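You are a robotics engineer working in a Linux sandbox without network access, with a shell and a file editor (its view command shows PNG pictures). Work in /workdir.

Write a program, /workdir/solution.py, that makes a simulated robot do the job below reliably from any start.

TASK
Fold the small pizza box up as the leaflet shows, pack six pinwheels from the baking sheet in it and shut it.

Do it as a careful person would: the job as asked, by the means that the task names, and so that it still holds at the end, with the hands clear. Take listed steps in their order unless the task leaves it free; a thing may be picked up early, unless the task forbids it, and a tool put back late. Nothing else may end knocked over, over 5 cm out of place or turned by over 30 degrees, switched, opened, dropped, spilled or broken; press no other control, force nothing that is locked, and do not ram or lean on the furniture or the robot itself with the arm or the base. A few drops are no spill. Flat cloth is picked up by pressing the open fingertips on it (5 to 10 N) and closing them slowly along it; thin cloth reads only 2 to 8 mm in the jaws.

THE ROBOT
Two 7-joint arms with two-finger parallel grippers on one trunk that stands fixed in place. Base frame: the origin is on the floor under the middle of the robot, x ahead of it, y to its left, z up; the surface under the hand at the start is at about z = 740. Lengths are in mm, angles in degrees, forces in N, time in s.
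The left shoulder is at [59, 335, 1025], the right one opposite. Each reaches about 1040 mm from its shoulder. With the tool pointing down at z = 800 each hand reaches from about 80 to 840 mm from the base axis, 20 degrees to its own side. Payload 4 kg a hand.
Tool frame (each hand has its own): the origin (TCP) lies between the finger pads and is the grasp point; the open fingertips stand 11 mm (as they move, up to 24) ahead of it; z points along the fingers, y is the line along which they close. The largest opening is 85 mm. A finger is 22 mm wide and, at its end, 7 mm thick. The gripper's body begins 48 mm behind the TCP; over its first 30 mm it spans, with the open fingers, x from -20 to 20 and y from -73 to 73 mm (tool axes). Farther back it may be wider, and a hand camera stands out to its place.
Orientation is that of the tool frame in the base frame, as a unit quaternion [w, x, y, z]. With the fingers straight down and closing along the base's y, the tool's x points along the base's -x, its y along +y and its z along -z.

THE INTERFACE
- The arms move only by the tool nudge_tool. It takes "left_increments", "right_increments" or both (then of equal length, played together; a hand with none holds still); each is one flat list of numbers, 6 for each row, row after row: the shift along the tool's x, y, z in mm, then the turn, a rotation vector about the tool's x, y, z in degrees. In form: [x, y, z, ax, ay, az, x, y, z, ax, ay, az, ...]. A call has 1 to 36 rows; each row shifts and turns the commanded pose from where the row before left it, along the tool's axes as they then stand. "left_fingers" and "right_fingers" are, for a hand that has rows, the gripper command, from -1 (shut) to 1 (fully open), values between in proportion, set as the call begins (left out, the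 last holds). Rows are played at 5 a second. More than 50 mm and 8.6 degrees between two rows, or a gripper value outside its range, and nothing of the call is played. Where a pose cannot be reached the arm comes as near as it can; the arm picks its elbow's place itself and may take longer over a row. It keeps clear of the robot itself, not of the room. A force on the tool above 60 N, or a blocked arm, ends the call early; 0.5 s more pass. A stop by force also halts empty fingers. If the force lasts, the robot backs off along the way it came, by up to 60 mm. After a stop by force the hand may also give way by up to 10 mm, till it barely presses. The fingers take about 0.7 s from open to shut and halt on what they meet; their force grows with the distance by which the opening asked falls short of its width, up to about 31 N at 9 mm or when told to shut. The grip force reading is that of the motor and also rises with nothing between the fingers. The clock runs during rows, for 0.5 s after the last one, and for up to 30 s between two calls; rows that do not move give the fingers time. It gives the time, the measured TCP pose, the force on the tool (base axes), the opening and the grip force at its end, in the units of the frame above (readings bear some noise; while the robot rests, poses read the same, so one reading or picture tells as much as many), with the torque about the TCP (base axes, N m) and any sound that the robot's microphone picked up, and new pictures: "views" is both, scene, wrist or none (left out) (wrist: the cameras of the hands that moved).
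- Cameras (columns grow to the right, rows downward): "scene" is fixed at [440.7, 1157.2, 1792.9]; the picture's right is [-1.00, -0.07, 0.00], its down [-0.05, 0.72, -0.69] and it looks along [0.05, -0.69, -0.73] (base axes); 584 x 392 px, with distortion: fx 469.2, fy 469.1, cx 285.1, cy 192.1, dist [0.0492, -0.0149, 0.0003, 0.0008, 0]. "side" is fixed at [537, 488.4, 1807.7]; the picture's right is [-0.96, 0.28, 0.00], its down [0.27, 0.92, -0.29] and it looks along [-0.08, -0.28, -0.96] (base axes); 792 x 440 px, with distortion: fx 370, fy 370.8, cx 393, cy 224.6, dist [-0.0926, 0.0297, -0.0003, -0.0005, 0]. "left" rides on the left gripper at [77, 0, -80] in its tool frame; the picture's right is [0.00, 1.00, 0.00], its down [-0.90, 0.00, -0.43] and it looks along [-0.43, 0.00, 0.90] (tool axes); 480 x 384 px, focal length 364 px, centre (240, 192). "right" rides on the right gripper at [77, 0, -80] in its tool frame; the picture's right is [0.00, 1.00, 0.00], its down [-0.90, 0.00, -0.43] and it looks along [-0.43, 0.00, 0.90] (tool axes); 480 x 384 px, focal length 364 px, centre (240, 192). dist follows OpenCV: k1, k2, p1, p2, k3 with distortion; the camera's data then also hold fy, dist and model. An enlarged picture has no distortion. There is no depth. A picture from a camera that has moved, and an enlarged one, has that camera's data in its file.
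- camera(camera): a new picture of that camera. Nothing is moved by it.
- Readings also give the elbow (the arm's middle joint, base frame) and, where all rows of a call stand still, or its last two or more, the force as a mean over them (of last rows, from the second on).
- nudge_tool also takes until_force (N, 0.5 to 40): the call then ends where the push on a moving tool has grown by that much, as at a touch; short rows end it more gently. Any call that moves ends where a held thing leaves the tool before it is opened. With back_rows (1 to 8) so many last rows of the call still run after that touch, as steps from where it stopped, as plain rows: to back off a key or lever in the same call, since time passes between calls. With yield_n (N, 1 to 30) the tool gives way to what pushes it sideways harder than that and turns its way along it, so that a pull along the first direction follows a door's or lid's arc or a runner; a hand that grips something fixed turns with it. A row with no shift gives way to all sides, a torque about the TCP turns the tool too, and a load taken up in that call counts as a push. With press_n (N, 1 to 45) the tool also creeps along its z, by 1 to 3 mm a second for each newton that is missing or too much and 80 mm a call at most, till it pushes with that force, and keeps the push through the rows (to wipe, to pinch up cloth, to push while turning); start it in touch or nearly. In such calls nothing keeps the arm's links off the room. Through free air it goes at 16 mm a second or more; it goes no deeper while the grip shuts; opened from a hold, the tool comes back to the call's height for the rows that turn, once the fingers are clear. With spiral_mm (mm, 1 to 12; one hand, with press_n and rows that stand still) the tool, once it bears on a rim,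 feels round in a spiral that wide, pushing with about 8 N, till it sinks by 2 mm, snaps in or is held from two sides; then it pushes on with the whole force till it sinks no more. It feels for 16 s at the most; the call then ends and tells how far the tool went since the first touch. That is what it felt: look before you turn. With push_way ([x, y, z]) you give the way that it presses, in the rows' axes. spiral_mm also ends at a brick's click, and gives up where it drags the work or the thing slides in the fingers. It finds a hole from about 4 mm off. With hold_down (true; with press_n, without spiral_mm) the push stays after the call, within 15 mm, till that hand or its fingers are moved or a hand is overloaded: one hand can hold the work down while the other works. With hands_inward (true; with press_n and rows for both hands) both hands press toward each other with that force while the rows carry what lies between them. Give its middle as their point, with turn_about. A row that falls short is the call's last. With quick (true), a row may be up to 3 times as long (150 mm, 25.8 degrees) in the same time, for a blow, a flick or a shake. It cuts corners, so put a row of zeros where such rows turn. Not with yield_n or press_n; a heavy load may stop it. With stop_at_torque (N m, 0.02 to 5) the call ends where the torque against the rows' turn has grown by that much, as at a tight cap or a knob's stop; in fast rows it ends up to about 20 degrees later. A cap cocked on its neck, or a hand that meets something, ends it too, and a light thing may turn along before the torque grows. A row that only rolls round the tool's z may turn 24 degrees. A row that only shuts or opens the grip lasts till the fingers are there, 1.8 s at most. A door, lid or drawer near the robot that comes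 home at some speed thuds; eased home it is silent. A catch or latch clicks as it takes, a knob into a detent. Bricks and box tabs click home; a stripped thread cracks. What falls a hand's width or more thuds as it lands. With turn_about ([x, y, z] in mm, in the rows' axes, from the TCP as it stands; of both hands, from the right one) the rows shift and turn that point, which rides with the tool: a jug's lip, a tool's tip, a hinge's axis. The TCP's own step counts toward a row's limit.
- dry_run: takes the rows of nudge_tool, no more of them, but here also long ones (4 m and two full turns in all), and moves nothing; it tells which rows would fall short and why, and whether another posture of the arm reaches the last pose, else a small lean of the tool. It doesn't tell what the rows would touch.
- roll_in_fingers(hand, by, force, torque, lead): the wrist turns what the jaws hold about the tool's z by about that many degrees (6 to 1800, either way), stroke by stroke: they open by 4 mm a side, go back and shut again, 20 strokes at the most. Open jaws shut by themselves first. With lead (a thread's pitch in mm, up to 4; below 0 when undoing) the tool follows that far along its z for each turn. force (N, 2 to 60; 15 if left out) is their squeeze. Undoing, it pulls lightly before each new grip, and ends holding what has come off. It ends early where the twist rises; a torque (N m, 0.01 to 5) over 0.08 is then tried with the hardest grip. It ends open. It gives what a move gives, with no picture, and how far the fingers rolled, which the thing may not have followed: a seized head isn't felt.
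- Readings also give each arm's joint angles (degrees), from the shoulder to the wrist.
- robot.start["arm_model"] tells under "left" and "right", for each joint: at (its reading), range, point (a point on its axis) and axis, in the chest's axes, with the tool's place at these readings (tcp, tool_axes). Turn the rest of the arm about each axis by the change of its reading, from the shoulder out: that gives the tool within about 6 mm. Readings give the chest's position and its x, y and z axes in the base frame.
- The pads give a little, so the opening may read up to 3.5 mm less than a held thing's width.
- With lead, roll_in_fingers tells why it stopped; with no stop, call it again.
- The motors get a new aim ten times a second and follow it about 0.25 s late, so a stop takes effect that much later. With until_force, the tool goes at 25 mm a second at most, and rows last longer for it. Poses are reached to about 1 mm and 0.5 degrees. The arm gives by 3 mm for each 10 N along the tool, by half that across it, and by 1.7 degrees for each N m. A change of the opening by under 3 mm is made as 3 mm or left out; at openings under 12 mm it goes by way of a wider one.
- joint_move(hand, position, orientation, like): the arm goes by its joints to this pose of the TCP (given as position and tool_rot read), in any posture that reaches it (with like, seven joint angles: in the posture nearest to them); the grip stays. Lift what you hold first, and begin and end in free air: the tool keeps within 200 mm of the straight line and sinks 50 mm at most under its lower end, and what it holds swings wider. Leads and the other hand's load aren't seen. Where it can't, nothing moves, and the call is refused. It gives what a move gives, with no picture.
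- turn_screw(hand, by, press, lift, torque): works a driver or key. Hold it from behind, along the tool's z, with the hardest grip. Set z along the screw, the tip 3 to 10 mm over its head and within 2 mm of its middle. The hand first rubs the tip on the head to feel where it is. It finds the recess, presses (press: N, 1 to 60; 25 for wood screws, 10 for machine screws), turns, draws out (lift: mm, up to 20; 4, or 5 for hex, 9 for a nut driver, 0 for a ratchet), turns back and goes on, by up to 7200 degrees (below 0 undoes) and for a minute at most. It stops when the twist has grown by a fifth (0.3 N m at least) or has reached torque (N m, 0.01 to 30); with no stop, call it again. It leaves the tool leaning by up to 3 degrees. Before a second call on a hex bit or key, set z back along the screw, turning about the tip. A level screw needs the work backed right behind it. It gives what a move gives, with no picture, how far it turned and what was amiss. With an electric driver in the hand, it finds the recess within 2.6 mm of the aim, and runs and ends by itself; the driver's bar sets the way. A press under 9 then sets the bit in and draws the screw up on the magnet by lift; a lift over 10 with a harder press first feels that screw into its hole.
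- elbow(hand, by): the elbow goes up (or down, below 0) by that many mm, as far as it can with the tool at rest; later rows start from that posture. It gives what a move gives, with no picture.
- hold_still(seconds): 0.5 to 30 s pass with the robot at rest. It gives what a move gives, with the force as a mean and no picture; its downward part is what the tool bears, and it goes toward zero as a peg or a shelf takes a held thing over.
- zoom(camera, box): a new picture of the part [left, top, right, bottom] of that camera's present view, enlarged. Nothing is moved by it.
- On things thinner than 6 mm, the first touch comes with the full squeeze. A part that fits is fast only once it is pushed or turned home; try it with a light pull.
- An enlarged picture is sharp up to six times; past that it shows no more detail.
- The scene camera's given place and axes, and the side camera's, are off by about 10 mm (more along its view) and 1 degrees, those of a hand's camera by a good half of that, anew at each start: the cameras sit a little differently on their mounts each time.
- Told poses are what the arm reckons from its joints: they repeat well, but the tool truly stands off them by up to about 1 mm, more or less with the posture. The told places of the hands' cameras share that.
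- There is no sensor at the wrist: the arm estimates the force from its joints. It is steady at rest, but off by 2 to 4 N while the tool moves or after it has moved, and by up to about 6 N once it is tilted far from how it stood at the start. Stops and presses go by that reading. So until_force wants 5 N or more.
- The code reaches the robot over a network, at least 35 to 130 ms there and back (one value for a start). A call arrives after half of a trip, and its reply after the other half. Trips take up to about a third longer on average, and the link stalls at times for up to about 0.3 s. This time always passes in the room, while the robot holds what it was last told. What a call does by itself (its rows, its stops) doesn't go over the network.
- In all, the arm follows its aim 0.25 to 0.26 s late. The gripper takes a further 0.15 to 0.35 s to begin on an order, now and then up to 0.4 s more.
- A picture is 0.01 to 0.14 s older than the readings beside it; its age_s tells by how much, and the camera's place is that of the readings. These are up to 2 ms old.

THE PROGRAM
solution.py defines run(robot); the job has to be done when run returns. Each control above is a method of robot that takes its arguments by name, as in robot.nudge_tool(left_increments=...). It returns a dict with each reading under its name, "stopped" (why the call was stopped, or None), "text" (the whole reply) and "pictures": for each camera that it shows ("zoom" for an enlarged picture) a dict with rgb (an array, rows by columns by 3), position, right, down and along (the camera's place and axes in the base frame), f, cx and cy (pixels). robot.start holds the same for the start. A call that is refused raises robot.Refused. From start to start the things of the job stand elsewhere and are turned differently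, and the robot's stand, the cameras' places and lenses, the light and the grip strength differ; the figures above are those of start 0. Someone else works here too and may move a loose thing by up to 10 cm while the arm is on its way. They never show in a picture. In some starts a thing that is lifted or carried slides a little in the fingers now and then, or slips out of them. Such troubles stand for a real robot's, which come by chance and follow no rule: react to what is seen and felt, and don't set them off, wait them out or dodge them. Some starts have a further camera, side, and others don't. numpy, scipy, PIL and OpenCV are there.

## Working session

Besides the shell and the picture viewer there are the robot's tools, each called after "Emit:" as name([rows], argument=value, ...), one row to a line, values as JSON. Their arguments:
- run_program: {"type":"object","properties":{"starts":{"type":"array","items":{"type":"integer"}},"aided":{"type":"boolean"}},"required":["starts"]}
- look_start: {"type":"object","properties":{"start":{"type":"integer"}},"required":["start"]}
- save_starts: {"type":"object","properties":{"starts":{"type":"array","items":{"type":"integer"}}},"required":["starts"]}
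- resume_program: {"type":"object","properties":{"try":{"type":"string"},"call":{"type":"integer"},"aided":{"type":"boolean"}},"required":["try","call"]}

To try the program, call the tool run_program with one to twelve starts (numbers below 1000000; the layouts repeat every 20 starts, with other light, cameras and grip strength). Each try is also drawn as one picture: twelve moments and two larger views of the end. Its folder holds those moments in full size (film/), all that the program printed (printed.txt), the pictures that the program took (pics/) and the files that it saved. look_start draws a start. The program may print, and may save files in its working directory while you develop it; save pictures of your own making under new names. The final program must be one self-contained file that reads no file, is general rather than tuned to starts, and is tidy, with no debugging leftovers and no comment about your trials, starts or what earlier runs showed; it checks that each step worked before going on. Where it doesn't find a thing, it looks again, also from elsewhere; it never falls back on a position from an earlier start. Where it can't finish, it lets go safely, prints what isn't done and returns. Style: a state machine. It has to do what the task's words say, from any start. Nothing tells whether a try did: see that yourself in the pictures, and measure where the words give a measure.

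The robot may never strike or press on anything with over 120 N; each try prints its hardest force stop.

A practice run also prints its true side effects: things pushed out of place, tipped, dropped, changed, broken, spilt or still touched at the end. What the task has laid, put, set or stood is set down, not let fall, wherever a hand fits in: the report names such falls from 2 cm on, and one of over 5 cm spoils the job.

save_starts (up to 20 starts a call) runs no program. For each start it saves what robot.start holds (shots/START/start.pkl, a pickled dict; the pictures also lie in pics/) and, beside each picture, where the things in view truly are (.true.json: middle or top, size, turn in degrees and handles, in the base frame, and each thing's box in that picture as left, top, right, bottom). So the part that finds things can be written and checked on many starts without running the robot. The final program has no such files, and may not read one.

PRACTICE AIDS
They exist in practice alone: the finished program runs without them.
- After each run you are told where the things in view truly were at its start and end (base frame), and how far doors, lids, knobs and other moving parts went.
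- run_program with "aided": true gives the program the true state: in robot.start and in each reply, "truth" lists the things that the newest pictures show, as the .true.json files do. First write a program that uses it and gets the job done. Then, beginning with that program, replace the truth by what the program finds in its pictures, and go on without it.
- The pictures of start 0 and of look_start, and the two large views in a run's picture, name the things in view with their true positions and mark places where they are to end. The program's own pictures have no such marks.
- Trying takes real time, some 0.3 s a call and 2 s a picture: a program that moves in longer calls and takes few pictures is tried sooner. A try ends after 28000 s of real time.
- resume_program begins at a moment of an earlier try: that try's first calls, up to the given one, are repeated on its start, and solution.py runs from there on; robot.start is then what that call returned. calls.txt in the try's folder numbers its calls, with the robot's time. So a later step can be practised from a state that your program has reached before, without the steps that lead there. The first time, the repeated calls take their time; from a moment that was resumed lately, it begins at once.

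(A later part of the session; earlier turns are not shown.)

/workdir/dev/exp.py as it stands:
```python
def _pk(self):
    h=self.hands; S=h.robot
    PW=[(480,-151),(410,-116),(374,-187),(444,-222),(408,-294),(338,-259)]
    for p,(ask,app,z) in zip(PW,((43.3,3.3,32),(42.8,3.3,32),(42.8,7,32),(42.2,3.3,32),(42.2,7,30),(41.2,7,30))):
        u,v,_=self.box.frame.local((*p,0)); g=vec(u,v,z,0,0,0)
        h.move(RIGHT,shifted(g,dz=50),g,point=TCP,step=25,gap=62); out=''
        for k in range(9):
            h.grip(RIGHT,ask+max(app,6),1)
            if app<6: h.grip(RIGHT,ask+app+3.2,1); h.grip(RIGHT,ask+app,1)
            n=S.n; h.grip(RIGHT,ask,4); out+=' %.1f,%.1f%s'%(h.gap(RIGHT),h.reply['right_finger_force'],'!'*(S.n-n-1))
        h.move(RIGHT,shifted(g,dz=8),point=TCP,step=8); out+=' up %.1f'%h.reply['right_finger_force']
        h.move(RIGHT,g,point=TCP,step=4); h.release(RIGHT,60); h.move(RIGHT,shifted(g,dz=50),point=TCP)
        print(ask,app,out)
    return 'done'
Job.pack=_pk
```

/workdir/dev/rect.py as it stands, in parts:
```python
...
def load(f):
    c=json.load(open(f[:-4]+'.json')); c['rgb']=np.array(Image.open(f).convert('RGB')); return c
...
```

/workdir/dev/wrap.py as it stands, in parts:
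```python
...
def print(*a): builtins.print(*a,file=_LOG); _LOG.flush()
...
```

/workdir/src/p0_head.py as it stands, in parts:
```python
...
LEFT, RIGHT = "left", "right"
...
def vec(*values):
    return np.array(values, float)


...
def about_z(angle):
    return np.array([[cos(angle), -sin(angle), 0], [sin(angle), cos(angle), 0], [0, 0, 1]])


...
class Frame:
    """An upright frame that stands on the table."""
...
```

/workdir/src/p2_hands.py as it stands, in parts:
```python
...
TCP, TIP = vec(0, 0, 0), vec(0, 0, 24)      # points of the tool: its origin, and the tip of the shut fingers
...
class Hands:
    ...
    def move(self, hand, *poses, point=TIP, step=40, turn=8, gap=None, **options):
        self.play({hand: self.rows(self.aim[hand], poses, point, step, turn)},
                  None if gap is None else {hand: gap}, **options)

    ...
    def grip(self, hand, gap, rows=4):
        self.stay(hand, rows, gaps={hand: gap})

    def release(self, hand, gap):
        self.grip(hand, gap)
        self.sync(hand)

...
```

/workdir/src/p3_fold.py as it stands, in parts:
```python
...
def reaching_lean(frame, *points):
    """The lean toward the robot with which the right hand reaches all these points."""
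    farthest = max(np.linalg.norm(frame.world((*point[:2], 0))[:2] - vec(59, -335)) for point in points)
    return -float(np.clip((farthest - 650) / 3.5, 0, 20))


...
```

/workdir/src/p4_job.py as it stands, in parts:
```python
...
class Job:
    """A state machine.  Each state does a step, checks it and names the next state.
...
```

```bash
cd /workdir; cat src/p4_job.py; cat dev/build.py dev/wrap.py dev/last.sh
```

```text
# ---------------------------------------------------------------- the job

SIDES = (FAR, NEAR)
LID_PANELS = ["back wall", "lid", "flap", wing_name(NEAR), wing_name(FAR)]
FRONT_PANELS = ["front wall", "wall top", "inner wall"]
OVER_LID = vec(0, 260, 370, 0, -10, 270)
BEHIND_TRAY = vec(0, 170, 290, 0, 5, 270)
LOCKED = {"front wall": 89.5, "wall top": 79.5, "inner wall": 100.0,
          **{side_name(su): 88.8 for su in SIDES}, **{ear_name(su, -1): 89.6 for su in SIDES}}


class Job:
    """A state machine.  Each state does a step, checks it and names the next state.

    A state that raises Trouble is entered again after the hands have let go;
    it measures what is done already and does only the rest.
    """

    TRIES = 4

    def __init__(self, robot):
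        self.hands = Hands(robot)
        self.errors = {LEFT: np.zeros(7), RIGHT: np.zeros(7)}
        self.box = Box(Frame(430, 200))
        self.room, self.table_edge, self.sheet, self.filled = None, 0.0, None, []

    def run(self, state="find_blank"):
        failures = 0
        while state != "done":
            try:
                state, failures = getattr(self, state)(), 0
            except Trouble as trouble:
                failures += 1
                print(f"{state}: {trouble}")
                self.let_go()
                if failures == self.TRIES:
                    print(f"Not done: {state.replace('_', ' ')} and the steps after it.")
                    return
        print("The box is folded, packed with six pinwheels and shut.")

    def let_go(self):
        """Open both hands a little and take them up, as far as that goes."""
        for hand in (LEFT, RIGHT):
            try:
                if hand not in self.hands.holding:
                    self.hands.release(hand, min(WIDE, self.hands.gap(hand) + 20))
                self.hands.lift(hand, 280)
            except Trouble as trouble:
                print(f"letting go: {trouble}")

    def park(self, hand):
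        """Take a hand out of the other's way."""
        self.hands.lift(hand, 130)
        roll = self.hands.pose(hand)[5]
        self.hands.move(hand, vec(0, 300, 330, 5, 10, roll) if hand == LEFT else vec(-20, -330, 260, 0, -10, roll))

    # looking

    def believe(self, box):
        self.box, self.hands.frame = box, box.frame

    def picture(self, hand):
        self.hands.stay(hand, 1)
        shot = self.hands.call("camera", camera=hand)["pictures"][hand]
        return View(shot, self.errors[hand], self.hands.balls())

    def picture_from(self, hand, pose):
        self.hands.lift(hand, 130)
        self.hands.move(hand, pose, gap=WIDE)
        return self.picture(hand)

    def sight(self, views, unsure):
        """Fit the box to the pictures; `unsure` gives, for some lists of panels, the first one's likely angles."""
        best = None
        for lost in (False, True):
            box = search(views[-1], self.box, 135, 36) if lost else self.box
            loose = {name: 2.0 for name, angle in box.angles.items() if angle and angle != LOCKED.get(name)}
            box = fit(views, box, loose, reaches=(12, 8, 5)).box
            for names, (low, high) in unsure:
                box = box.having({names[0]: scan_angle(views, box, names, np.arange(low, high + 1, 2.0))})
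                loose[names[0]] = 5.0
            seen = fit(views, box, loose, reaches=(8, 5, 3, 3, 2))
            if best is None or seen.share > best.share:
                best = seen
            if best.good and best.share > 0.75:
                break
        return best

    def look(self, hand, pose, *unsure):
        """Find the box again, and the angles of the panels in `unsure`; looks from elsewhere if need be."""
        views = []
        for du, dv, dz in ((0, 0, 0), (-40, -30, 30), (30, 20, 50)):
            views.append(self.picture_from(hand, shifted(pose, du, dv, dz)))
            seen = self.sight(views[-2:], unsure)
            if seen.good and all(max(seen.panel_shares.get(name, 0) for name in names) > 0.4 for names, _ in unsure):
                self.believe(seen.box)
                return views[-1]
        raise Trouble("the box could not be made out")

    def calibrate(self, hand, poses):
        """Picture the flat blank from several sides, and fit its place together with the camera's errors."""
        views = [self.picture_from(hand, pose) for pose in poses]
        self.errors[hand][:] = 0
        seen = fit(views, self.box, cameras=[self.errors[hand]], reaches=(20, 14, 10, 8, 5, 3, 3, 2))
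        if min(fit([view], seen.box, reaches=(2,)).share for view in views) < 0.7:
            self.errors[hand][:] = 0
            raise Trouble(f"the {hand} camera's pictures of the blank disagree")
        self.believe(seen.box)
        return views

    # states

    def find_blank(self):
        self.hands.frame = Frame()
        self.hands.move(RIGHT, vec(450, -330, 300, 0, 0, 0))
        for x, y in ((430, 270), (430, 80), (430, 460), (560, 270), (330, 270)):
            view = self.picture_from(LEFT, vec(x, y, 420, 12, 0, 0))
            seen = fit([view], search(view, Box(Frame(x, y - 70)), 220, 60), reaches=(14, 10, 8, 6))
            if seen.share > 0.45 and seen.spread < 1:
                break
        else:
            raise Trouble("no blank in sight")
        self.believe(seen.box)
        views = [view, *self.calibrate(LEFT, [vec(0, -80, 300, 5, 0, 30), vec(30, 230, 270, 0, 0, 180),
                                              vec(30, 40, 350, 0, 0, 270), vec(20, -60, 230, 0, 0, 180)])]
        self.room, self.table_edge = room_on_table(views, self.box)
        return "place_blank"

    def place_blank(self):
        """Bring the blank to where both arms reach all of it."""
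        goal = best_place(self.room)
        for _ in range(8):
            self.look(LEFT, vec(10, 60, 300, 0, 0, 180))
            now = self.box.frame
            if place_cost(self.room, now) < place_cost(self.room, goal) + 1.5:
                return "calibrate_right"
            turn = goal.yaw - now.yaw
            then = turning_place(self.room, now, goal) if abs(turn) > 3 else replace(goal, yaw=now.yaw)
            if abs(turn) > 3 and now.offset(then) < 20:
                turn_blank(self.hands, turn)
                then = replace(now, yaw=goal.yaw)
            else:
                slide_blank(self.hands, now.local((then.x, then.y, 0))[:2])
            self.believe(Box(then))
        raise Trouble("the blank does not go where it is pushed")

    def calibrate_right(self):
        self.park(LEFT)
        self.calibrate(RIGHT, [vec(-10, -90, 270, 0, -15, -20), vec(-10, -60, 220, 0, -20, -110),
                               vec(20, -100, 250, 0, -12, -190)])
        return "fold_sides"

    def hold_floor(self, hand):
        if hand not in self.hands.holding:
            self.park(LEFT if hand == RIGHT else RIGHT)
            self.hands.lift(hand, 130)
            pose = vec(30, 20, 3, 10, 30, 270) if hand == LEFT else vec(-40, -40, 3, -10, -30, -20)
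            self.hands.hold_down(hand, pose, 40)

    def fold_sides(self):
        for su in SIDES:
            hand, holder, roll = (LEFT, RIGHT, 270) if su == FAR else (RIGHT, LEFT, -90)
            name, outward, v = side_name(su), (su, 0), -10 if su == FAR else 0
            over = vec(0, 60, 260, 0, 5, roll) if su == FAR else vec(0, -70, 260, 0, -15, roll)
            unsure = [name, ear_name(su, -1), ear_name(su, 1)], (0, 100)
            self.hold_floor(holder)
            for _ in range(6):
                self.look(hand, over, unsure)
                if self.box.angle(name) > 80:
                    break
                if self.box.angle(name) < 6:
                    scoop(self.hands, hand, (su * (SIDE_HINGE + SIDE_HEIGHT), v), outward, roll, 16, 28)
                    self.box = self.box.having({name: 10})
                else:
                    overfold(self.hands, hand, (su * SIDE_HINGE, v), outward, SIDE_HEIGHT, roll, 152,
                             (8 * su, 15 * su), 10)
                    self.box = self.box.having({name: 84, ear_name(su, -1): -4, ear_name(su, 1): -4})
            else:
                raise Trouble(f"the {name} does not stand")
        return "fold_front_ears"

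    def fold_front_ears(self):
        over = vec(-20, -110, 250, 0, -12, -90)
        self.hold_floor(LEFT)
        for su in (NEAR, FAR):
            name = ear_name(su, -1)
            for angle in (138, 144, 150, None):
                self.look(RIGHT, over, ([name], (-6, 110)))
                if self.box.angle(name) > 72:
                    break
                if angle is None:
                    raise Trouble(f"the {name} does not stay in")
                fold_ear(self.hands, RIGHT, su, -1, (0, -5, -90), self.box.angle(side_name(su)), angle, 7)
                straighten_side(self.hands, su)
                self.box = self.box.having({name: 80})
        return "fold_front_wall"

    def fold_front_wall(self):
        hands, over = self.hands, vec(0, -150, 230, 0, -10, 0)
        self.hold_floor(LEFT)
        for _ in range(8):
            self.look(RIGHT, over, (FRONT_PANELS[1:], (0, 80)), (FRONT_PANELS, (0, 70)))
            wall, top = self.box.angle("front wall"), self.box.angle("wall top")
            if wall > 8:
                break
            if top < 4:
                scoop(hands, RIGHT, (12, INNER_EDGE), (0, -1), 0, 15, 36)
                self.box = self.box.having({"wall top": 9})
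            elif top < 45:
                overfold(hands, RIGHT, (12, TOP_HINGE), (0, -1), TOP_HINGE - INNER_EDGE, 0, 116, (0, -8), 7, first=8)
                self.box = self.box.having({"wall top": 57, "inner wall": 3})
            else:
                scoop(hands, RIGHT, (12, -152.5), (0, -1), 0, 15, 32, gap=76, clear=34)
                self.box = self.box.having({"front wall": 18})
        else:
            raise Trouble("the front wall does not come off the table")
        hands.move(RIGHT, at_front(-162, 110, -10), point=front_finger(76), gap=76)
        raise_front_wall(hands)
        hands.clicks = 0
        roll_inner_wall(hands)
        for _ in range(3):
            if hands.clicks < 2:
                seat_tabs(hands)
        hands.release(RIGHT, 30)
        if hands.clicks < 2:
            raise Trouble("the tabs did not click home")
        self.box = self.box.having(LOCKED)
        self.look(RIGHT, vec(0, -90, 230, 0, -10, 0))
        return "fold_back_ears"

    def fold_back_ears(self):
        over = vec(10, 120, 250, 5, 5, 270)
        self.hands.lift(LEFT, 130)
        self.look(LEFT, over)
        pinch_front(self.hands, RIGHT, 0)
        for su in SIDES:
            name = ear_name(su, 1)
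            for angle in (150, 154, 158, None):
                self.look(LEFT, over, ([name], (-6, 110)))
                if self.box.angle(name) > 80:
                    break
                if angle is None:
                    raise Trouble(f"the {name} does not stay in")
                fold_ear(self.hands, LEFT, su, 1, (10 if su == NEAR else 0, 8, 270), 88.8, angle, 5)
                self.box = self.box.having({name: 87})
        self.hands.release(RIGHT, 36)
        return "fold_back_wall"

    def fold_back_wall(self):
        hands = self.hands
        self.park(RIGHT)
        self.look(LEFT, vec(10, 0, 260, 0, 0, 180), (LID_PANELS, (0, 60)))
        slide = float(np.clip(self.box.frame.y - 125, 20, 95))
        pinch_front(hands, LEFT, 180)
        tip_tray(hands, slide)
        hands.release(LEFT, 36)
        x, y, _ = self.box.frame.world(-slide * V)
        self.believe(Box(replace(self.box.frame, x=x, y=y), {**self.box.angles, "back wall": 29}))
        hands.lift(LEFT, 300)
        self.look(LEFT, OVER_LID, (LID_PANELS, (0, 60)))
        if self.box.angle("back wall") < 15:
            raise Trouble("the back wall lies flat again")
        return "fold_lid_edges"

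    def fold_lid_edges(self):
        self.hands.move(RIGHT, vec(0, DOUBLE_WALL, 150, 0, 0, 0))
        pinch_front(self.hands, RIGHT, 0)
        for name, su in ((wing_name(FAR), FAR), (wing_name(NEAR), NEAR), ("flap", 0)):
            for tried in range(3):
                self.look(LEFT, OVER_LID, ([name], (-6, 100)))
                if self.box.angle(name) > 55:
                    break
                if tried == 2:
                    raise Trouble(f"the {name} does not stay folded")
                slope = self.box.angle("back wall") + self.box.angle("lid")
                if su:
                    fold_wing(self.hands, su, slope)
                else:
                    fold_flap(self.hands, slope)
                self.box = self.box.having({name: 68})
        self.hands.release(RIGHT, 36)
        self.hands.lift(RIGHT, 130)
        return "pack"

    def pinwheels(self, view):
        return [self.box.frame.local(middle) for middle in find_pinwheels(view, self.table_edge)]

    def loose_pinwheels(self):
        """Seek pinwheels outside the box: first where the last ones were, then all around."""
        places = [(460, -220), (620, -220), (460, -400), (620, -400), (360, -60), (600, -30), (340, 140)]
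        for x, y in [self.sheet, *places] if self.sheet else places:
            u, v, _ = self.box.frame.local((x, y, 0))
            seen = self.pinwheels(self.picture_from(RIGHT, vec(u - 60, v, 270, 0, -10 * (y > -100), 0)))
            loose = [middle for middle in seen if abs(middle[:2]).max() > 100]
            if loose:
                self.sheet = tuple(self.box.frame.world(np.mean(loose, axis=0))[:2])
                return loose
        raise Trouble("no more pinwheels in sight")

    def pick(self, middle, spot):
        """Take the pinwheel that was seen at `middle`; tells whether it is in the fingers."""
        hands, lean, roll = self.hands, reaching_lean(self.box.frame, middle, spot), 0
        for _ in range(4):
            hands.move(RIGHT, vec(*middle[:2], HOVER_Z + 25 * (middle[1] > -170), lean, 0, roll), point=TCP, gap=62)
            aimed, seen = middle, self.pinwheels(self.picture(RIGHT))
            if not seen:
                return False
            middle, *others = sorted(seen, key=lambda each: apart(each, aimed))
            if any(apart(middle, taken) < 12 for taken in self.filled):
                return False
            if apart(middle, aimed) < 12 and roll == free_roll(middle, others + self.filled):
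                break
            roll = free_roll(middle, others + self.filled)
        else:
            return False
        grasp = vec(*middle[:2], GRASP_Z, lean, 0, roll)
        hands.move(RIGHT, shifted(grasp, dz=30), grasp, point=TCP, step=15)
        grip_gently(hands)
        hands.move(RIGHT, shifted(grasp, dz=32), point=TCP, step=10)
        return holds_food(hands)

    def put(self, spot):
        """Carry the pinwheel over the front wall and set it down on its spot."""
        hands = self.hands
        pose = hands.pose(RIGHT, TCP)
        low = vec(spot[0], -150, *pose[2:]) if pose[1] < -150 else pose
        down = vec(*spot, GRASP_Z - SHEET_FLOOR + BOX_FLOOR - 0.3, pose[3], 0, 0)
        over = vec(*spot, OVER_WALL_Z, *down[3:])
        hands.move(RIGHT, low, vec(*low[:2], OVER_WALL_Z, *low[3:]), over, point=TCP, step=20)
        self.look(LEFT, BEHIND_TRAY)
        if holds_food(hands):
            hands.move(RIGHT, over, shifted(down, dz=8), point=TCP, step=15)
        if holds_food(hands):
            hands.move(RIGHT, down, point=TCP, step=4)
            hands.release(RIGHT, 53)
            self.filled.append(spot)

    def pack(self):
        """Set the pinwheels down one by one.  One that has fallen into the box is taken up and set down anew."""
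        for _ in range(12):
            self.hands.lift(RIGHT, 130)
            self.hands.move(RIGHT, vec(0, -220, 200, 0, 0, 0))
            view = self.look(LEFT, BEHIND_TRAY)
            covered = [spot for spot in SPOTS
                       if dough_at(view, patch(self.box.frame.world((*spot, PINWHEEL_Z)), 10, 2.0)).mean() > 0.3]
            self.filled = [spot for spot in self.filled if spot in covered]
            if len(self.filled) == len(SPOTS):
                return "shut_wings"
            astray = [middle for middle in self.pinwheels(view) if abs(middle[:2]).max() < 100
                      and all(apart(middle, spot) > 15 for spot in self.filled)]
            middle = max(astray or self.loose_pinwheels(), key=lambda each: each[1])
            spot = min((spot for spot in SPOTS if spot not in self.filled),
                       key=lambda spot: (spot in covered and apart(spot, middle) > 40,
                                         apart(spot, middle) * len(astray)))
            if self.pick(middle, spot):
                self.put(spot)
        raise Trouble("not all six pinwheels are in the box")

    def shut_wings(self):
        hands = self.hands
        hands.move(RIGHT, vec(-150, -80, 280, -8, -14, -55), point=TCP, gap=60)
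        self.look(LEFT, OVER_LID, (LID_PANELS, (0, 60)))
        raise_lid(hands, self.box.angle("back wall") + self.box.angle("lid"))
        guide_wings(hands)
        keep_lid_down(hands)
        self.box = self.box.having({"back wall": 89, "lid": 66, wing_name(NEAR): 95, wing_name(FAR): 95})
        self.look(RIGHT, vec(0, -160, 230, 0, -15, -90), (LID_PANELS[1:], (40, 80)))
        return "shut_flap"

    def shut_flap(self):
        hands = self.hands
        hands.move(RIGHT, vec(0, -110, 190, 0, -15, 0))
        take_flap(hands)
        tuck_flap(hands)
        press_lid(hands)
        hands.move(LEFT, vec(0, 140, 40, 0, 0, 270), vec(0, 160, 200, 0, 0, 270))
        self.box = self.box.having({"back wall": 90, "lid": 89, "flap": 92})
        return "check"

    def check(self):
        self.park(LEFT)
        self.hands.wait(5)
        self.look(RIGHT, vec(0, -160, 230, 0, -15, -90), (LID_PANELS[1:], (40, 92)))
        self.look(RIGHT, vec(0, -40, 250, 0, -10, 0), (LID_PANELS[1:], (40, 92)))
        self.park(RIGHT)
        return "done"


def run(robot):
    Job(robot).run()
#!/usr/bin/env python3
# build.py [final] [stop=STATE] [peek=a,b] [resume=RUN:CALL]
import sys,glob,base64,zlib
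a=dict((x.split('=')+[''])[:2] for x in sys.argv[1:])
s=''.join(open(f).read() for f in sorted(glob.glob('/workdir/src/p*.py'),key=lambda f:f.replace('_',' ')))
if 'final' not in a:
    if 'exp' in a: s+='\n'+open('/workdir/dev/exp.py').read()
    R,base=None,0
    if 'resume' in a:
        r,base=a['resume'].split(':'); d=glob.glob(f'/workdir/runs/{int(r):03d}_*')[0]
        R=base64.b64encode(zlib.compress(open(f'{d}/state_{base}.pkl','rb').read())).decode(); print(d,base)
    s+='\nTRIES=%s'%a.get('tries',0)+'\nSTOP=%r; PEEK=%r; BASE=%s; RESUME=%r\n'%(a.get('stop'),[x for x in a.get('peek','').split(',') if x],base,R)+open('/workdir/dev/wrap.py').read()
open('/workdir/solution.py','w').write(s); compile(s,'s','exec')


# ======================= DEV WRAPPER =======================
import builtins, json as _json, pickle as _pickle, time as _time, traceback as _tb
_LOG=open('log.txt','w')
def print(*a): builtins.print(*a,file=_LOG); _LOG.flush()
_SH={'left side':'near side','right side':'far side','left front ear':'near front ear','right front ear':'far front ear','left back ear':'near back ear','right back ear':'far back ear','left lid wing':'near wing','right lid wing':'far wing','lid flap':'flap'}
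def _ab(n): return ''.join(w[0] for w in n.split()).upper() if ' ' in n else n[:3].upper()
class Spy:
    def __init__(s,r): s._r=r; s.start=r.start; s.n=BASE; s.Refused=r.Refused; s.T={}; s.P=[]; s.trace=open('trace.txt','w'); s.t=0
    def __getattr__(s,k):
        f=getattr(s._r,k)
        def g(**kw):
            if PEEK and k=='nudge_tool' and s.peek: kw['views']='scene'
            x=f(**kw); s.n+=1; s.t=x.get('time_s',s.t)
            t=x.get('truth')
            if t is not None:
                t=t['things'] if isinstance(t,dict) else t
                s.T={_SH.get(n,n):y for y in t for n in[y['name'].replace('small pizza box ','')]}; s.P=[y for y in t if y['name']=='pinwheel']
            if x.get('heard'): print('  heard',s.n,x['heard'])
            if x.get('stopped') and 'as much as' not in x['stopped']: print('  stop',s.n,x['stopped'][:110])
            hs=[h for h in(LEFT,RIGHT) if h+'_increments' in kw]
            line='%d %s t%.0f '%(s.n,k[:5],s.t)
            for h in hs:
                H=JOB.hands; old=H.reply; H.reply={**old,**x}
                line+='%s tip %.1f %.1f %.1f'%(h[0],*H.measured(h))+' F %.0f %.0f %.0f'%tuple(H.force(h))+' g%.1f f%.0f e%.0f '%(H.gap(h),x[h+'_finger_force'],np.linalg.norm(H.aim[h][0]-H.tool(h)[0])); H.reply=old
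            tx=[l for l in x['text'].split('\n') if not l.startswith(('left_','right_','chest','time_s','left joints','right joints','stops so')) and 'as much as was asked' not in l] if k!='camera' else ''
            builtins.print(line,s.tr() if t is not None else '',str(tx)[:200] if tx else '',file=s.trace); s.trace.flush()
            return x
        return g
    peek=False
    def tr(s):
        b=s.T.get('small pizza box')
        return ('box %d,%d,%d y%d t%d '%(*b['centre'],b['yaw'],b['tilt']) if b else '')+' '.join('%s=%.0f'%(_ab(n),y['now']) for n,y in s.T.items() if 'now' in y and abs(y['now'])>1.6)
_VIEWS=[]
def _dump():
    with open('views.pkl','wb') as f: _pickle.dump(_VIEWS,f)
_pic=Job.picture
def _picture(self,hand):
    v=_pic(self,hand); S=self.hands.robot
    v.id=len(_VIEWS); _VIEWS.append(dict(n=S.n,hand=hand,shot={**self.hands.reply['pictures'][hand],'rgb':cv2.imencode('.png',self.hands.reply['pictures'][hand]['rgb'])[1]},balls=self.hands.balls(),error=self.errors[hand].copy(),box=(vars(self.box.frame).copy(),dict(self.box.angles)),T=S.T,P=S.P)); return v
Job.picture=_picture
def _cmp(self,box,names):
    S=self.hands.robot; b=S.T.get('small pizza box'); f=box.frame
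    t='%.1f %.1f %.1f'%(f.x,f.y,f.yaw)+(' d(%.0f %.0f %.0f)'%(f.x-b['centre'][0],f.y-b['centre'][1],f.yaw-b['yaw']) if b else '')
    for n in BLANK:
        tr=S.T.get(n,{}).get('now')
        if n in names or (tr is not None and abs(tr-box.angle(n))>4): t+=' %s=%.0f/%s'%(_ab(n),box.angle(n),'?' if tr is None else '%.0f'%tr)
    return t
_sight=Job.sight
def _s(self,views,unsure,**k):
    r=_sight(self,views,unsure,**k); _VIEWS[views[-1].id]['unsure']=unsure
    print(' v%d c%d %s %.2f %.2f'%(views[-1].id,self.hands.robot.n,_VIEWS[views[-1].id]['hand'][0],r.share,r.spread),_cmp(self,r.box,[n[0] for n,_ in unsure])); return r
Job.sight=_s
_cal=Job.calibrate
def _c(self,hand,poses):
    r=_cal(self,hand,poses); print(' cal',hand,self.errors[hand].round(2),_cmp(self,self.box,[])); return r
Job.calibrate=_c
_fp=find_pinwheels
def find_pinwheels(view,e):
    r=_fp(view,e); P=JOB.hands.robot.P
    builtins.print(' pw%d/%.0f'%(len(r),max([0]+[min(np.linalg.norm(m[:2]-p['centre'][:2]) for p in P) for m in r]) if P else -1),end='',file=_LOG); return r
_sq=Hands.squeeze
def _h(self,hand):
    if getattr(self,'_n',0)!=self.robot.n: self._n=self.robot.n; builtins.print(' %.1f'%_sq(self,hand),end='',file=_LOG)
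    return _sq(self,hand)
Hands.squeeze=_h
def _state(name):
    f=getattr(Job,name)
    def g(self):
        S=self.hands.robot; print('==',name,'call',S.n,'t%.0f real%.0f'%(S.t,_time.time()-_T0)); _dump()
        st={k:v for k,v in vars(self).items() if k not in('hands','box')}
        with open('state_%d.pkl'%S.n,'wb') as o: _pickle.dump(dict(state=name,job=st,box=(vars(self.box.frame),self.box.angles),aim=self.hands.aim,holding=self.hands.holding),o)
        if name==STOP: return 'done'
        S.peek=name in PEEK
        return f(self)
    setattr(Job,name,g)
for _n in('find_blank','place_blank','calibrate_right','fold_sides','fold_front_ears','fold_front_wall','fold_back_ears','fold_back_wall','fold_lid_edges','pack','shut_wings','shut_flap','check'):
    if hasattr(Job,_n): _state(_n)
_T0=_time.time()
def run(robot):
    global JOB
    Job.TRIES=TRIES or Job.TRIES
    JOB=Job(Spy(robot)); st='find_blank'
    if RESUME:
        import base64,zlib
        d=_pickle.loads(zlib.decompress(base64.b64decode(RESUME))); st=d['state']; vars(JOB).update({k:v for k,v in d['job'].items() if k in vars(JOB)}); JOB.believe(Box(Frame(**d['box'][0]),d['box'][1])); JOB.hands.aim=d['aim']; JOB.hands.holding=d['holding']
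    try: JOB.run(st)
    except Exception: print(_tb.format_exc()[-700:])
    finally: _dump(); print('end call',JOB.hands.robot.n,'t%.0f real%.0f'%(JOB.hands.robot.t,_time.time()-_T0))
#!/bin/bash
# last.sh [n runs] [max lines] : log of the newest runs
for d in $(ls -d /workdir/runs/* | tail -${1:-1}); do echo $d; grep -v "held thing left" $d/log.txt | head -${2:-70} | cut -c1-130; [ $(wc -l < $d/log.txt) -gt ${2:-70} ] && tail -2 $d/log.txt; done; true
```

```bash
cd /workdir; cat dev/exp.py; ls runs/054_start7; cat runs/054_start7/printed.txt | head -30; grep -n -B2 -A2 "left the tool" runs/054_start7/trace.txt | cut -c1-260 | head -60
```

```text
def _pk(self):
    h=self.hands; S=h.robot
    PW=[(480,-151),(410,-116),(374,-187),(444,-222),(408,-294),(338,-259)]
    for p,(ask,app,z) in zip(PW,((43.3,3.3,32),(42.8,3.3,32),(42.8,7,32),(42.2,3.3,32),(42.2,7,30),(41.2,7,30))):
        u,v,_=self.box.frame.local((*p,0)); g=vec(u,v,z,0,0,0)
        h.move(RIGHT,shifted(g,dz=50),g,point=TCP,step=25,gap=62); out=''
        for k in range(9):
            h.grip(RIGHT,ask+max(app,6),1)
            if app<6: h.grip(RIGHT,ask+app+3.2,1); h.grip(RIGHT,ask+app,1)
            n=S.n; h.grip(RIGHT,ask,4); out+=' %.1f,%.1f%s'%(h.gap(RIGHT),h.reply['right_finger_force'],'!'*(S.n-n-1))
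        h.move(RIGHT,shifted(g,dz=8),point=TCP,step=8); out+=' up %.1f'%h.reply['right_finger_force']
        h.move(RIGHT,g,point=TCP,step=4); h.release(RIGHT,60); h.move(RIGHT,shifted(g,dz=50),point=TCP)
        print(ask,app,out)
    return 'done'
Job.pack=_pk
calls.txt
film
film.png
log.txt
printed.txt
solution.py
state_327.pkl
trace.txt
views.pkl
7-334 nudge t688 r tip 36.7 -277.4 7.9 F -1 -0 1 g49.6 f0 e0   
8-335 nudge t689 r tip 36.7 -277.4 7.9 F -1 0 1 g46.8 f0 e0   
9:336 nudge t691 r tip 36.7 -277.4 7.6 F -1 -0 1 g44.1 f0 e0   ['stopped in row 4 (right hand): the held thing left the tool; the commanded pose is now the measured one']
10-337 nudge t692 r tip 36.8 -277.4 7.8 F -1 -0 1 g44.1 f0 e0   
11-338 nudge t694 r tip 36.8 -277.4 7.8 F -1 -0 1 g50.0 f0 e0   
--
49-376 nudge t739 r tip -33.1 -242.7 7.5 F -1 -0 -1 g49.6 f0 e1   
50-377 nudge t740 r tip -33.1 -242.7 7.5 F -1 -0 -1 g46.4 f0 e1   
51:378 nudge t742 r tip -33.3 -242.6 7.9 F -1 -0 -1 g45.6 f0 e0   ['stopped in row 4 (right hand): the held thing left the tool; the commanded pose is now the measured one']
52-379 nudge t743 r tip -33.3 -242.6 7.9 F -1 -0 -1 g42.4 f0 e0   
53-380 nudge t744 r tip -33.3 -242.6 7.9 F -1 -0 -1 g48.3 f0 e0   
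--
87-414 nudge t786 r tip -69.3 -314.2 8.1 F -1 -1 1 g43.7 f3 e0   
88-415 nudge t787 r tip -69.3 -314.3 8.1 F -1 -1 0 g50.4 f0 e0   
89:416 nudge t789 r tip -69.2 -314.2 7.8 F -1 0 -0 g52.5 f0 e0   ['stopped in row 4 (right hand): the held thing left the tool; the commanded pose is now the measured one']
90-417 nudge t790 r tip -69.2 -314.2 7.8 F -1 0 -0 g43.3 f1 e0   
91-418 nudge t791 r tip -69.2 -314.2 7.8 F -1 -0 0 g50.0 f0 e0   
--
189-516 nudge t924 r tip -104.6 -385.5 6.3 F -2 -1 1 g43.3 f4 e1   
190-517 nudge t925 r tip -104.6 -385.5 5.0 F -2 -1 -1 g48.3 f0 e1   
191:518 nudge t927 r tip -104.5 -385.5 5.8 F -2 -1 -0 g42.8 f2 e1   ['stopped in row 4 (right hand): the held thing left the tool; the commanded pose is now the measured one']
192-519 nudge t929 r tip -104.2 -386.4 6.2 F -2 1 -1 g41.2 f0 e0   
193-520 nudge t930 r tip -104.5 -386.4 14.5 F -1 0 -1 g41.6 f0 e1   
```

```bash
cd /workdir; cat runs/054_start7/log.txt | cut -c1-200 | head -30; python3 -c "
import json
d=json.load(open('shots/7/pics/'+__import__('os').listdir('shots/7/pics')[0])) if False else None
"; ls shots/7 shots/7/pics
```

```text
== pack call 327 t0 real1
  stop 336 stopped in row 4 (right hand): the held thing left the tool; the commanded pose is now the measured one
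43.3 3.3  44.1,1.6 44.1,0.1! 44.1,0.0 44.1,0.1 42.8,0.0 42.8,0.0 42.8,0.0 42.8,0.1 42.8,0.1 up 0.1
  stop 378 stopped in row 4 (right hand): the held thing left the tool; the commanded pose is now the measured one
42.8 3.3  43.7,1.5 42.4,0.1! 42.4,0.0 42.4,0.0 42.4,0.0 42.4,0.0 42.4,0.0 42.4,0.1 42.4,0.1 up 0.1
  stop 416 stopped in row 4 (right hand): the held thing left the tool; the commanded pose is now the measured one
42.8 7  43.7,3.1 43.3,1.0! 43.3,0.5 43.3,0.4 43.7,0.6 43.7,0.2 43.7,0.0 43.7,0.0 42.8,1.7 up 1.1
42.2 3.3  43.3,3.1 43.3,3.4 43.3,2.5 42.8,4.3 43.3,2.4 43.3,3.5 43.3,3.2 43.3,3.7 43.3,3.6 up 3.6
42.2 7  43.3,3.6 43.3,3.6 43.3,4.0 43.3,3.6 43.3,3.4 43.3,3.4 43.3,3.7 43.3,3.5 43.3,3.2 up 3.3
  stop 518 stopped in row 4 (right hand): the held thing left the tool; the commanded pose is now the measured one
41.2 7  42.8,4.9 43.3,4.3 42.8,5.3 43.3,3.9 42.8,6.6 43.3,4.6 42.8,5.4 43.3,3.9 41.2,0.0! up 0.2
The box is folded, packed with six pinwheels and shut.
end call 523 t934 real266
shots/7:
pics
start.pkl

shots/7/pics:
000_left.json
000_left.png
000_left.true.json
000_right.json
000_right.png
000_right.true.json
000_scene.json
000_scene.png
000_scene.true.json
000_side.json
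000_side.png
000_side.true.json
```

```bash
cd /workdir; for r in 051 052 053; do echo $r; awk '$1>327' runs/${r}_start7/trace.txt | grep -B1 -A1 "left the tool" | cut -c1-120 | head -40; done; python3 - <<'E'
import json
d=json.load(open('/workdir/shots/7/pics/000_scene.true.json'))
t=d['things'] if isinstance(d,dict) else d
for y in t:
    if 'pinwheel' in y['name'] or 'sheet' in y['name']: print({k:v for k,v in y.items() if k!='box'})
E
```

```text
051
359 nudge t722 r tip 37.5 -276.0 8.2 F -1 1 0 g50.0 f0 e2  box 444,126,741 y0 t0 FW=90 FFE=90 WT=81 IW=98 NFE=90 FLA=66 
360 nudge t724 r tip 37.4 -276.0 7.6 F -2 -1 -0 g48.1 f1 e2  box 444,126,741 y0 t0 FW=90 FFE=90 WT=81 IW=98 NFE=90 FLA=6
361 nudge t725 r tip 39.9 -277.2 7.5 F -2 -1 0 g42.8 f0 e1  box 444,126,741 y0 t0 FW=90 FFE=90 WT=81 IW=98 NFE=90 FLA=66
052
340 nudge t694 r tip -29.1 -242.8 8.1 F -2 -2 -0 g47.7 f0 e0  box 444,126,741 y0 t0 FW=90 WT=81 NFE=90 IW=98 FFE=90 NS=8
341 nudge t696 r tip -29.2 -242.7 7.7 F -1 -0 -0 g44.1 f0 e1  box 444,126,741 y0 t0 FW=90 WT=81 NFE=90 IW=98 FFE=90 NS=8
342 nudge t698 r tip -29.1 -242.7 7.9 F -1 -1 -0 g44.1 f0 e0  box 444,126,741 y0 t0 FW=90 WT=81 NFE=90 IW=98 FFE=90 NS=8
--
370 nudge t736 r tip 36.7 -277.3 40.4 F -2 -1 1 g43.3 f5 e2  box 444,126,741 y0 t0 WT=81 FW=90 FFE=90 IW=98 NFE=90 FLA=6
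371 nudge t739 r tip -0.9 -37.0 67.3 F -0 -1 -0 g42.0 f0 e75  box 444,126,741 y0 t0 WT=81 IW=98 FW=90 FFE=90 NFE=90 FS=8
372 nudge t742 r tip 0.8 38.0 68.2 F -1 1 -0 g42.0 f0 e1  box 444,126,741 y0 t0 FBE=86 NBE=83 BW=21 FS=89 NS=89 WT=81 IW
--
416 camer t798  box 444,126,741 y0 t0 NBE=83 FBE=86 BW=21 NS=89 FS=89 WT=81 IW=98 FW=90 
417 nudge t801 r tip -0.6 39.4 20.7 F -1 0 1 g42.4 f4 e4  box 444,126,741 y0 t0 BW=21 FBE=86 NBE=83 FS=89 NS=89 IW=98 WT
418 nudge t802 r tip 0.2 39.3 19.5 F -1 -2 5 g42.4 f4 e3  box 444,126,741 y0 t0 BW=21 FBE=86 NBE=83 FS=89 NS=89 IW=98 WT
053
345 nudge t702 r tip -29.3 -243.0 8.7 F -0 -2 0 g46.8 f0 e1  box 444,126,741 y0 t0 FW=90 WT=81 NFE=90 IW=98 FFE=90 NS=89
346 nudge t704 r tip -29.1 -243.1 8.4 F -1 -0 0 g43.3 f4 e1  box 444,126,741 y0 t0 FW=90 WT=81 NFE=90 IW=98 FFE=90 NS=89
347 nudge t706 r tip -28.6 -242.6 7.9 F -2 -2 0 g43.3 f3 e0  box 444,126,741 y0 t0 FW=90 WT=81 NFE=90 IW=98 FFE=90 NS=89
348 nudge t707 r tip -28.5 -242.6 8.0 F -0 1 1 g43.7 f8 e0  box 444,126,741 y0 t0 FW=90 WT=81 NFE=90 IW=98 FFE=90 NS=89 
349 nudge t709 r tip -28.5 -242.6 8.1 F 0 1 1 g42.8 f4 e0  box 444,126,741 y0 t0 FW=90 WT=81 NFE=90 IW=98 FFE=90 NS=89 F
--
374 nudge t742 r tip 38.0 -277.6 7.1 F -0 1 1 g47.7 f0 e1  box 444,126,741 y0 t0 FW=90 FFE=90 WT=81 IW=98 NFE=90 FLA=66 
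375 nudge t744 r tip 38.1 -277.7 6.6 F -0 1 1 g48.1 f2 e2  box 444,126,741 y0 t0 FW=90 FFE=90 WT=81 IW=98 NFE=90 FLA=66 
376 nudge t745 r tip 38.3 -276.8 8.2 F -1 -0 -2 g42.4 f1 e1  box 444,126,741 y0 t0 FW=90 FFE=90 WT=81 IW=98 NFE=90 FLA=6
--
381 nudge t752 r tip 38.3 -276.8 8.4 F -1 0 -2 g45.1 f0 e1  box 444,126,741 y0 t0 FW=90 FFE=90 WT=81 IW=98 NFE=90 FLA=66
382 nudge t754 r tip 38.3 -276.9 7.9 F -1 -0 -1 g50.0 f1 e1  box 444,126,741 y0 t0 FW=90 FFE=90 WT=81 IW=98 NFE=90 FLA=6
383 nudge t755 r tip 39.0 -277.9 8.0 F -0 -1 -1 g40.3 f3 e1  box 444,126,741 y0 t0 FW=90 FFE=90 WT=81 IW=98 NFE=90 FLA=6
--
462 nudge t864 r tip -101.4 -387.2 41.2 F -1 -1 0 g39.7 f0 e1  box 444,126,741 y0 t0 FLA=66 FW=65 NW=61 NFE=90 FW=90 NBE
463 nudge t865 r tip -100.9 -387.0 65.1 F -2 0 -2 g42.4 f0 e65  box 444,126,741 y0 t0 FLA=66 FW=65 NW=61 NFE=90 NBE=83 F
464 nudge t866 r tip -102.4 -386.7 130.0 F -0 1 -0 g42.4 f0 e1  box 444,126,741 y0 t0 FLA=66 FW=65 NW=61 NBE=83 FBE=86 B
--
482 nudge t889 r tip -101.6 -390.3 8.4 F -2 -1 -0 g45.6 f0 e1  box 444,126,741 y0 t0 FLA=66 FW=65 NW=61 NFE=90 NBE=83 FB
483 nudge t891 r tip -101.6 -390.2 8.7 F -2 -0 -1 g43.3 f1 e1  box 444,126,741 y0 t0 FLA=66 FW=65 NW=61 NFE=90 NBE=83 FB
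484 nudge t892 r tip -102.4 -390.9 8.0 F -1 0 -1 g40.3 f0 e1  box 444,126,741 y0 t0 FLA=66 FW=65 NW=61 NFE=90 NBE=83 FBE
--
487 nudge t896 r tip -102.0 -390.6 8.0 F -0 -0 -1 g43.7 f0 e0  box 444,126,741 y0 t0 FLA=66 FW=65 NW=61 NFE=90 NBE=83 FB
488 nudge t898 r tip -102.7 -390.9 8.3 F -0 -0 0 g38.4 f1 e1  box 444,126,741 y0 t0 FLA=66 FW=65 NW=61 NFE=90 NBE=83 FBE
489 nudge t899 r tip -102.4 -390.9 8.3 F -0 -1 0 g38.9 f0 e1  box 444,126,741 y0 t0 FLA=66 FW=65 NW=61 NFE=90 NBE=83 FBE
--
530 nudge t948 r tip -31.8 -420.7 9.3 F -0 0 1 g47.2 f0 e2  box 444,126,741 y0 t0 FLA=66 FW=65 NW=61 NBE=83 FBE=86 BW=21
531 nudge t950 r tip -31.6 -421.1 10.0 F -0 -0 3 g40.3 f28 e2  box 444,126,741 y0 t0 FLA=66 FW=65 NW=61 NBE=83 FBE=86 BW
532 nudge t951 r tip -32.7 -420.9 8.5 F -0 1 1 g42.4 f2 e1  box 444,126,741 y0 t0 FLA=66 FW=65 NW=61 NBE=83 FBE=86 BW=21
--
571 nudge t1005 r tip -4.8 -133.0 8.5 F -1 -2 2 g44.3 f0 e1  box 444,126,741 y0 t0 FW=90 IW=98 WT=81 NFE=90 FFE=90 NS=89
572 nudge t1007 r tip -4.8 -133.3 7.6 F -0 -2 1 g39.7 f0 e1  box 444,126,741 y0 t0 FW=90 IW=98 WT=81 NFE=90 FFE=90 NS=89
573 nudge t1008 r tip -3.9 -132.2 7.6 F -1 -0 1 g39.7 f0 e1  box 444,126,741 y0 t0 FW=90 IW=98 WT=81 NFE=90 FFE=90 NS=89
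574 nudge t1010 r tip -3.9 -132.2 7.6 F -1 -1 1 g43.7 f0 e1  box 444,126,741 y0 t0 FW=90 IW=98 WT=81 NFE=90 FFE=90 NS=89
575 nudge t1012 r tip -4.1 -132.3 8.0 F -1 -1 1 g39.9 f0 e0  box 444,126,741 y0 t0 FW=90 IW=98 WT=81 NFE=90 FFE=90 NS=89
576 nudge t1013 r tip -4.0 -132.4 8.0 F -1 -1 1 g38.0 f2 e0  box 444,126,741 y0 t0 FW=90 IW=98 WT=81 NFE=90 FFE=90 NS=89
{'name': 'pinwheel', 'centre': [374.0, -187.0, 755.0], 'size': [45.0, 44.0, 23.0], 'yaw': 144.0, 'tilt': 0, 'foot_top_z': [744.0, 767.0]}
{'name': 'pinwheel', 'centre': [408.0, -294.0, 755.0], 'size': [45.0, 44.0, 23.0], 'yaw': 133.0, 'tilt': 0, 'foot_top_z': [744.0, 767.0]}
{'name': 'pinwheel', 'centre': [480.0, -151.0, 755.0], 'size': [45.0, 44.0, 23.0], 'yaw': -162.0, 'tilt': 0, 'foot_top_z': [744.0, 767.0]}
{'name': 'pinwheel', 'centre': [444.0, -222.0, 755.0], 'size': [45.0, 44.0, 23.0], 'yaw': -23.0, 'tilt': 0, 'foot_top_z': [744.0, 767.0]}
{'name': 'pinwheel', 'centre': [338.0, -259.0, 755.0], 'size': [45.0, 44.0, 23.0], 'yaw': -109.0, 'tilt': 0, 'foot_top_z': [744.0, 767.0]}
{'name': 'pinwheel', 'centre': [410.0, -116.0, 755.0], 'size': [45.0, 44.0, 23.0], 'yaw': -106.0, 'tilt': 0, 'foot_top_z': [744.0, 767.0]}
{'name': 'baking sheet', 'centre': [409.0, -205.0, 744.0], 'size': [170.0, 260.0, 8.0], 'yaw': 153.0, 'tilt': 0, 'foot_top_z': [740.0, 748.0]}
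```

```bash
cd /workdir; cat > dev/exp.py <<'E'
def _fb(self):
    h=self.hands; S=h.robot; h.frame=Frame()
    t=S.start['truth']; t=t['things'] if isinstance(t,dict) else t
    PW=[y['centre'] for y in t if y['name']=='pinwheel']
    h.move(LEFT,vec(450,400,330,0,0,0))
    ST=[(62,42.2,0,0),(49,42.2,0,0),(62,41.2,0,0),(45.5,42.2,0,0),(62,42.2,6,0),(49,41.2,0,0),(56,41.8,0,20)]
    R={k:[] for k in range(len(ST))}; k=0
    for p in PW[:6]:
        lean=reaching_lean(h.frame,p)
        h.move(RIGHT,vec(*p[:2],120,lean,0,0),point=TCP,gap=62); out=''
        for roll in (0,-45,-90,-135):
            h.move(RIGHT,vec(*p[:2],70,lean,0,roll),point=TCP,gap=62)
            for _ in range(10):
                k=(k+1)%len(ST); app,ask,tilt,ly=ST[k]
                l=about_z(roll)@vec(-ly,tilt,0)
                h.move(RIGHT,vec(*p[:2],31+(tilt>0)*1.5+(ly>0)*2,lean+l[0],l[1],roll),point=TCP,gap=max(app,49),step=15)
                if app<49: h.grip(RIGHT,app,1)
                n=S.n; h.grip(RIGHT,ask,4); ev=S.n-n-1; f=h.reply['right_finger_force']
                R[k].append((ev,f)); out+=' %d:%.0f%s'%(k,f,'!'*ev)
                h.release(RIGHT,max(ST[(k+1)%len(ST)][0],49))
                if ev or f<0.5: break
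            out+=' |'
        h.move(RIGHT,vec(*p[:2],120,lean,0,roll),point=TCP,gap=62)
        print(out)
    for k in R: print(ST[k],len(R[k]),'ev',sum(e>0 for e,f in R[k]),'f',np.round(np.percentile([f for e,f in R[k] if not e] or [0],[0,25,50,75,100]),1))
    return 'done'
Job.find_blank=_fb
E
python3 dev/build.py exp
```

```text
(no output)
```

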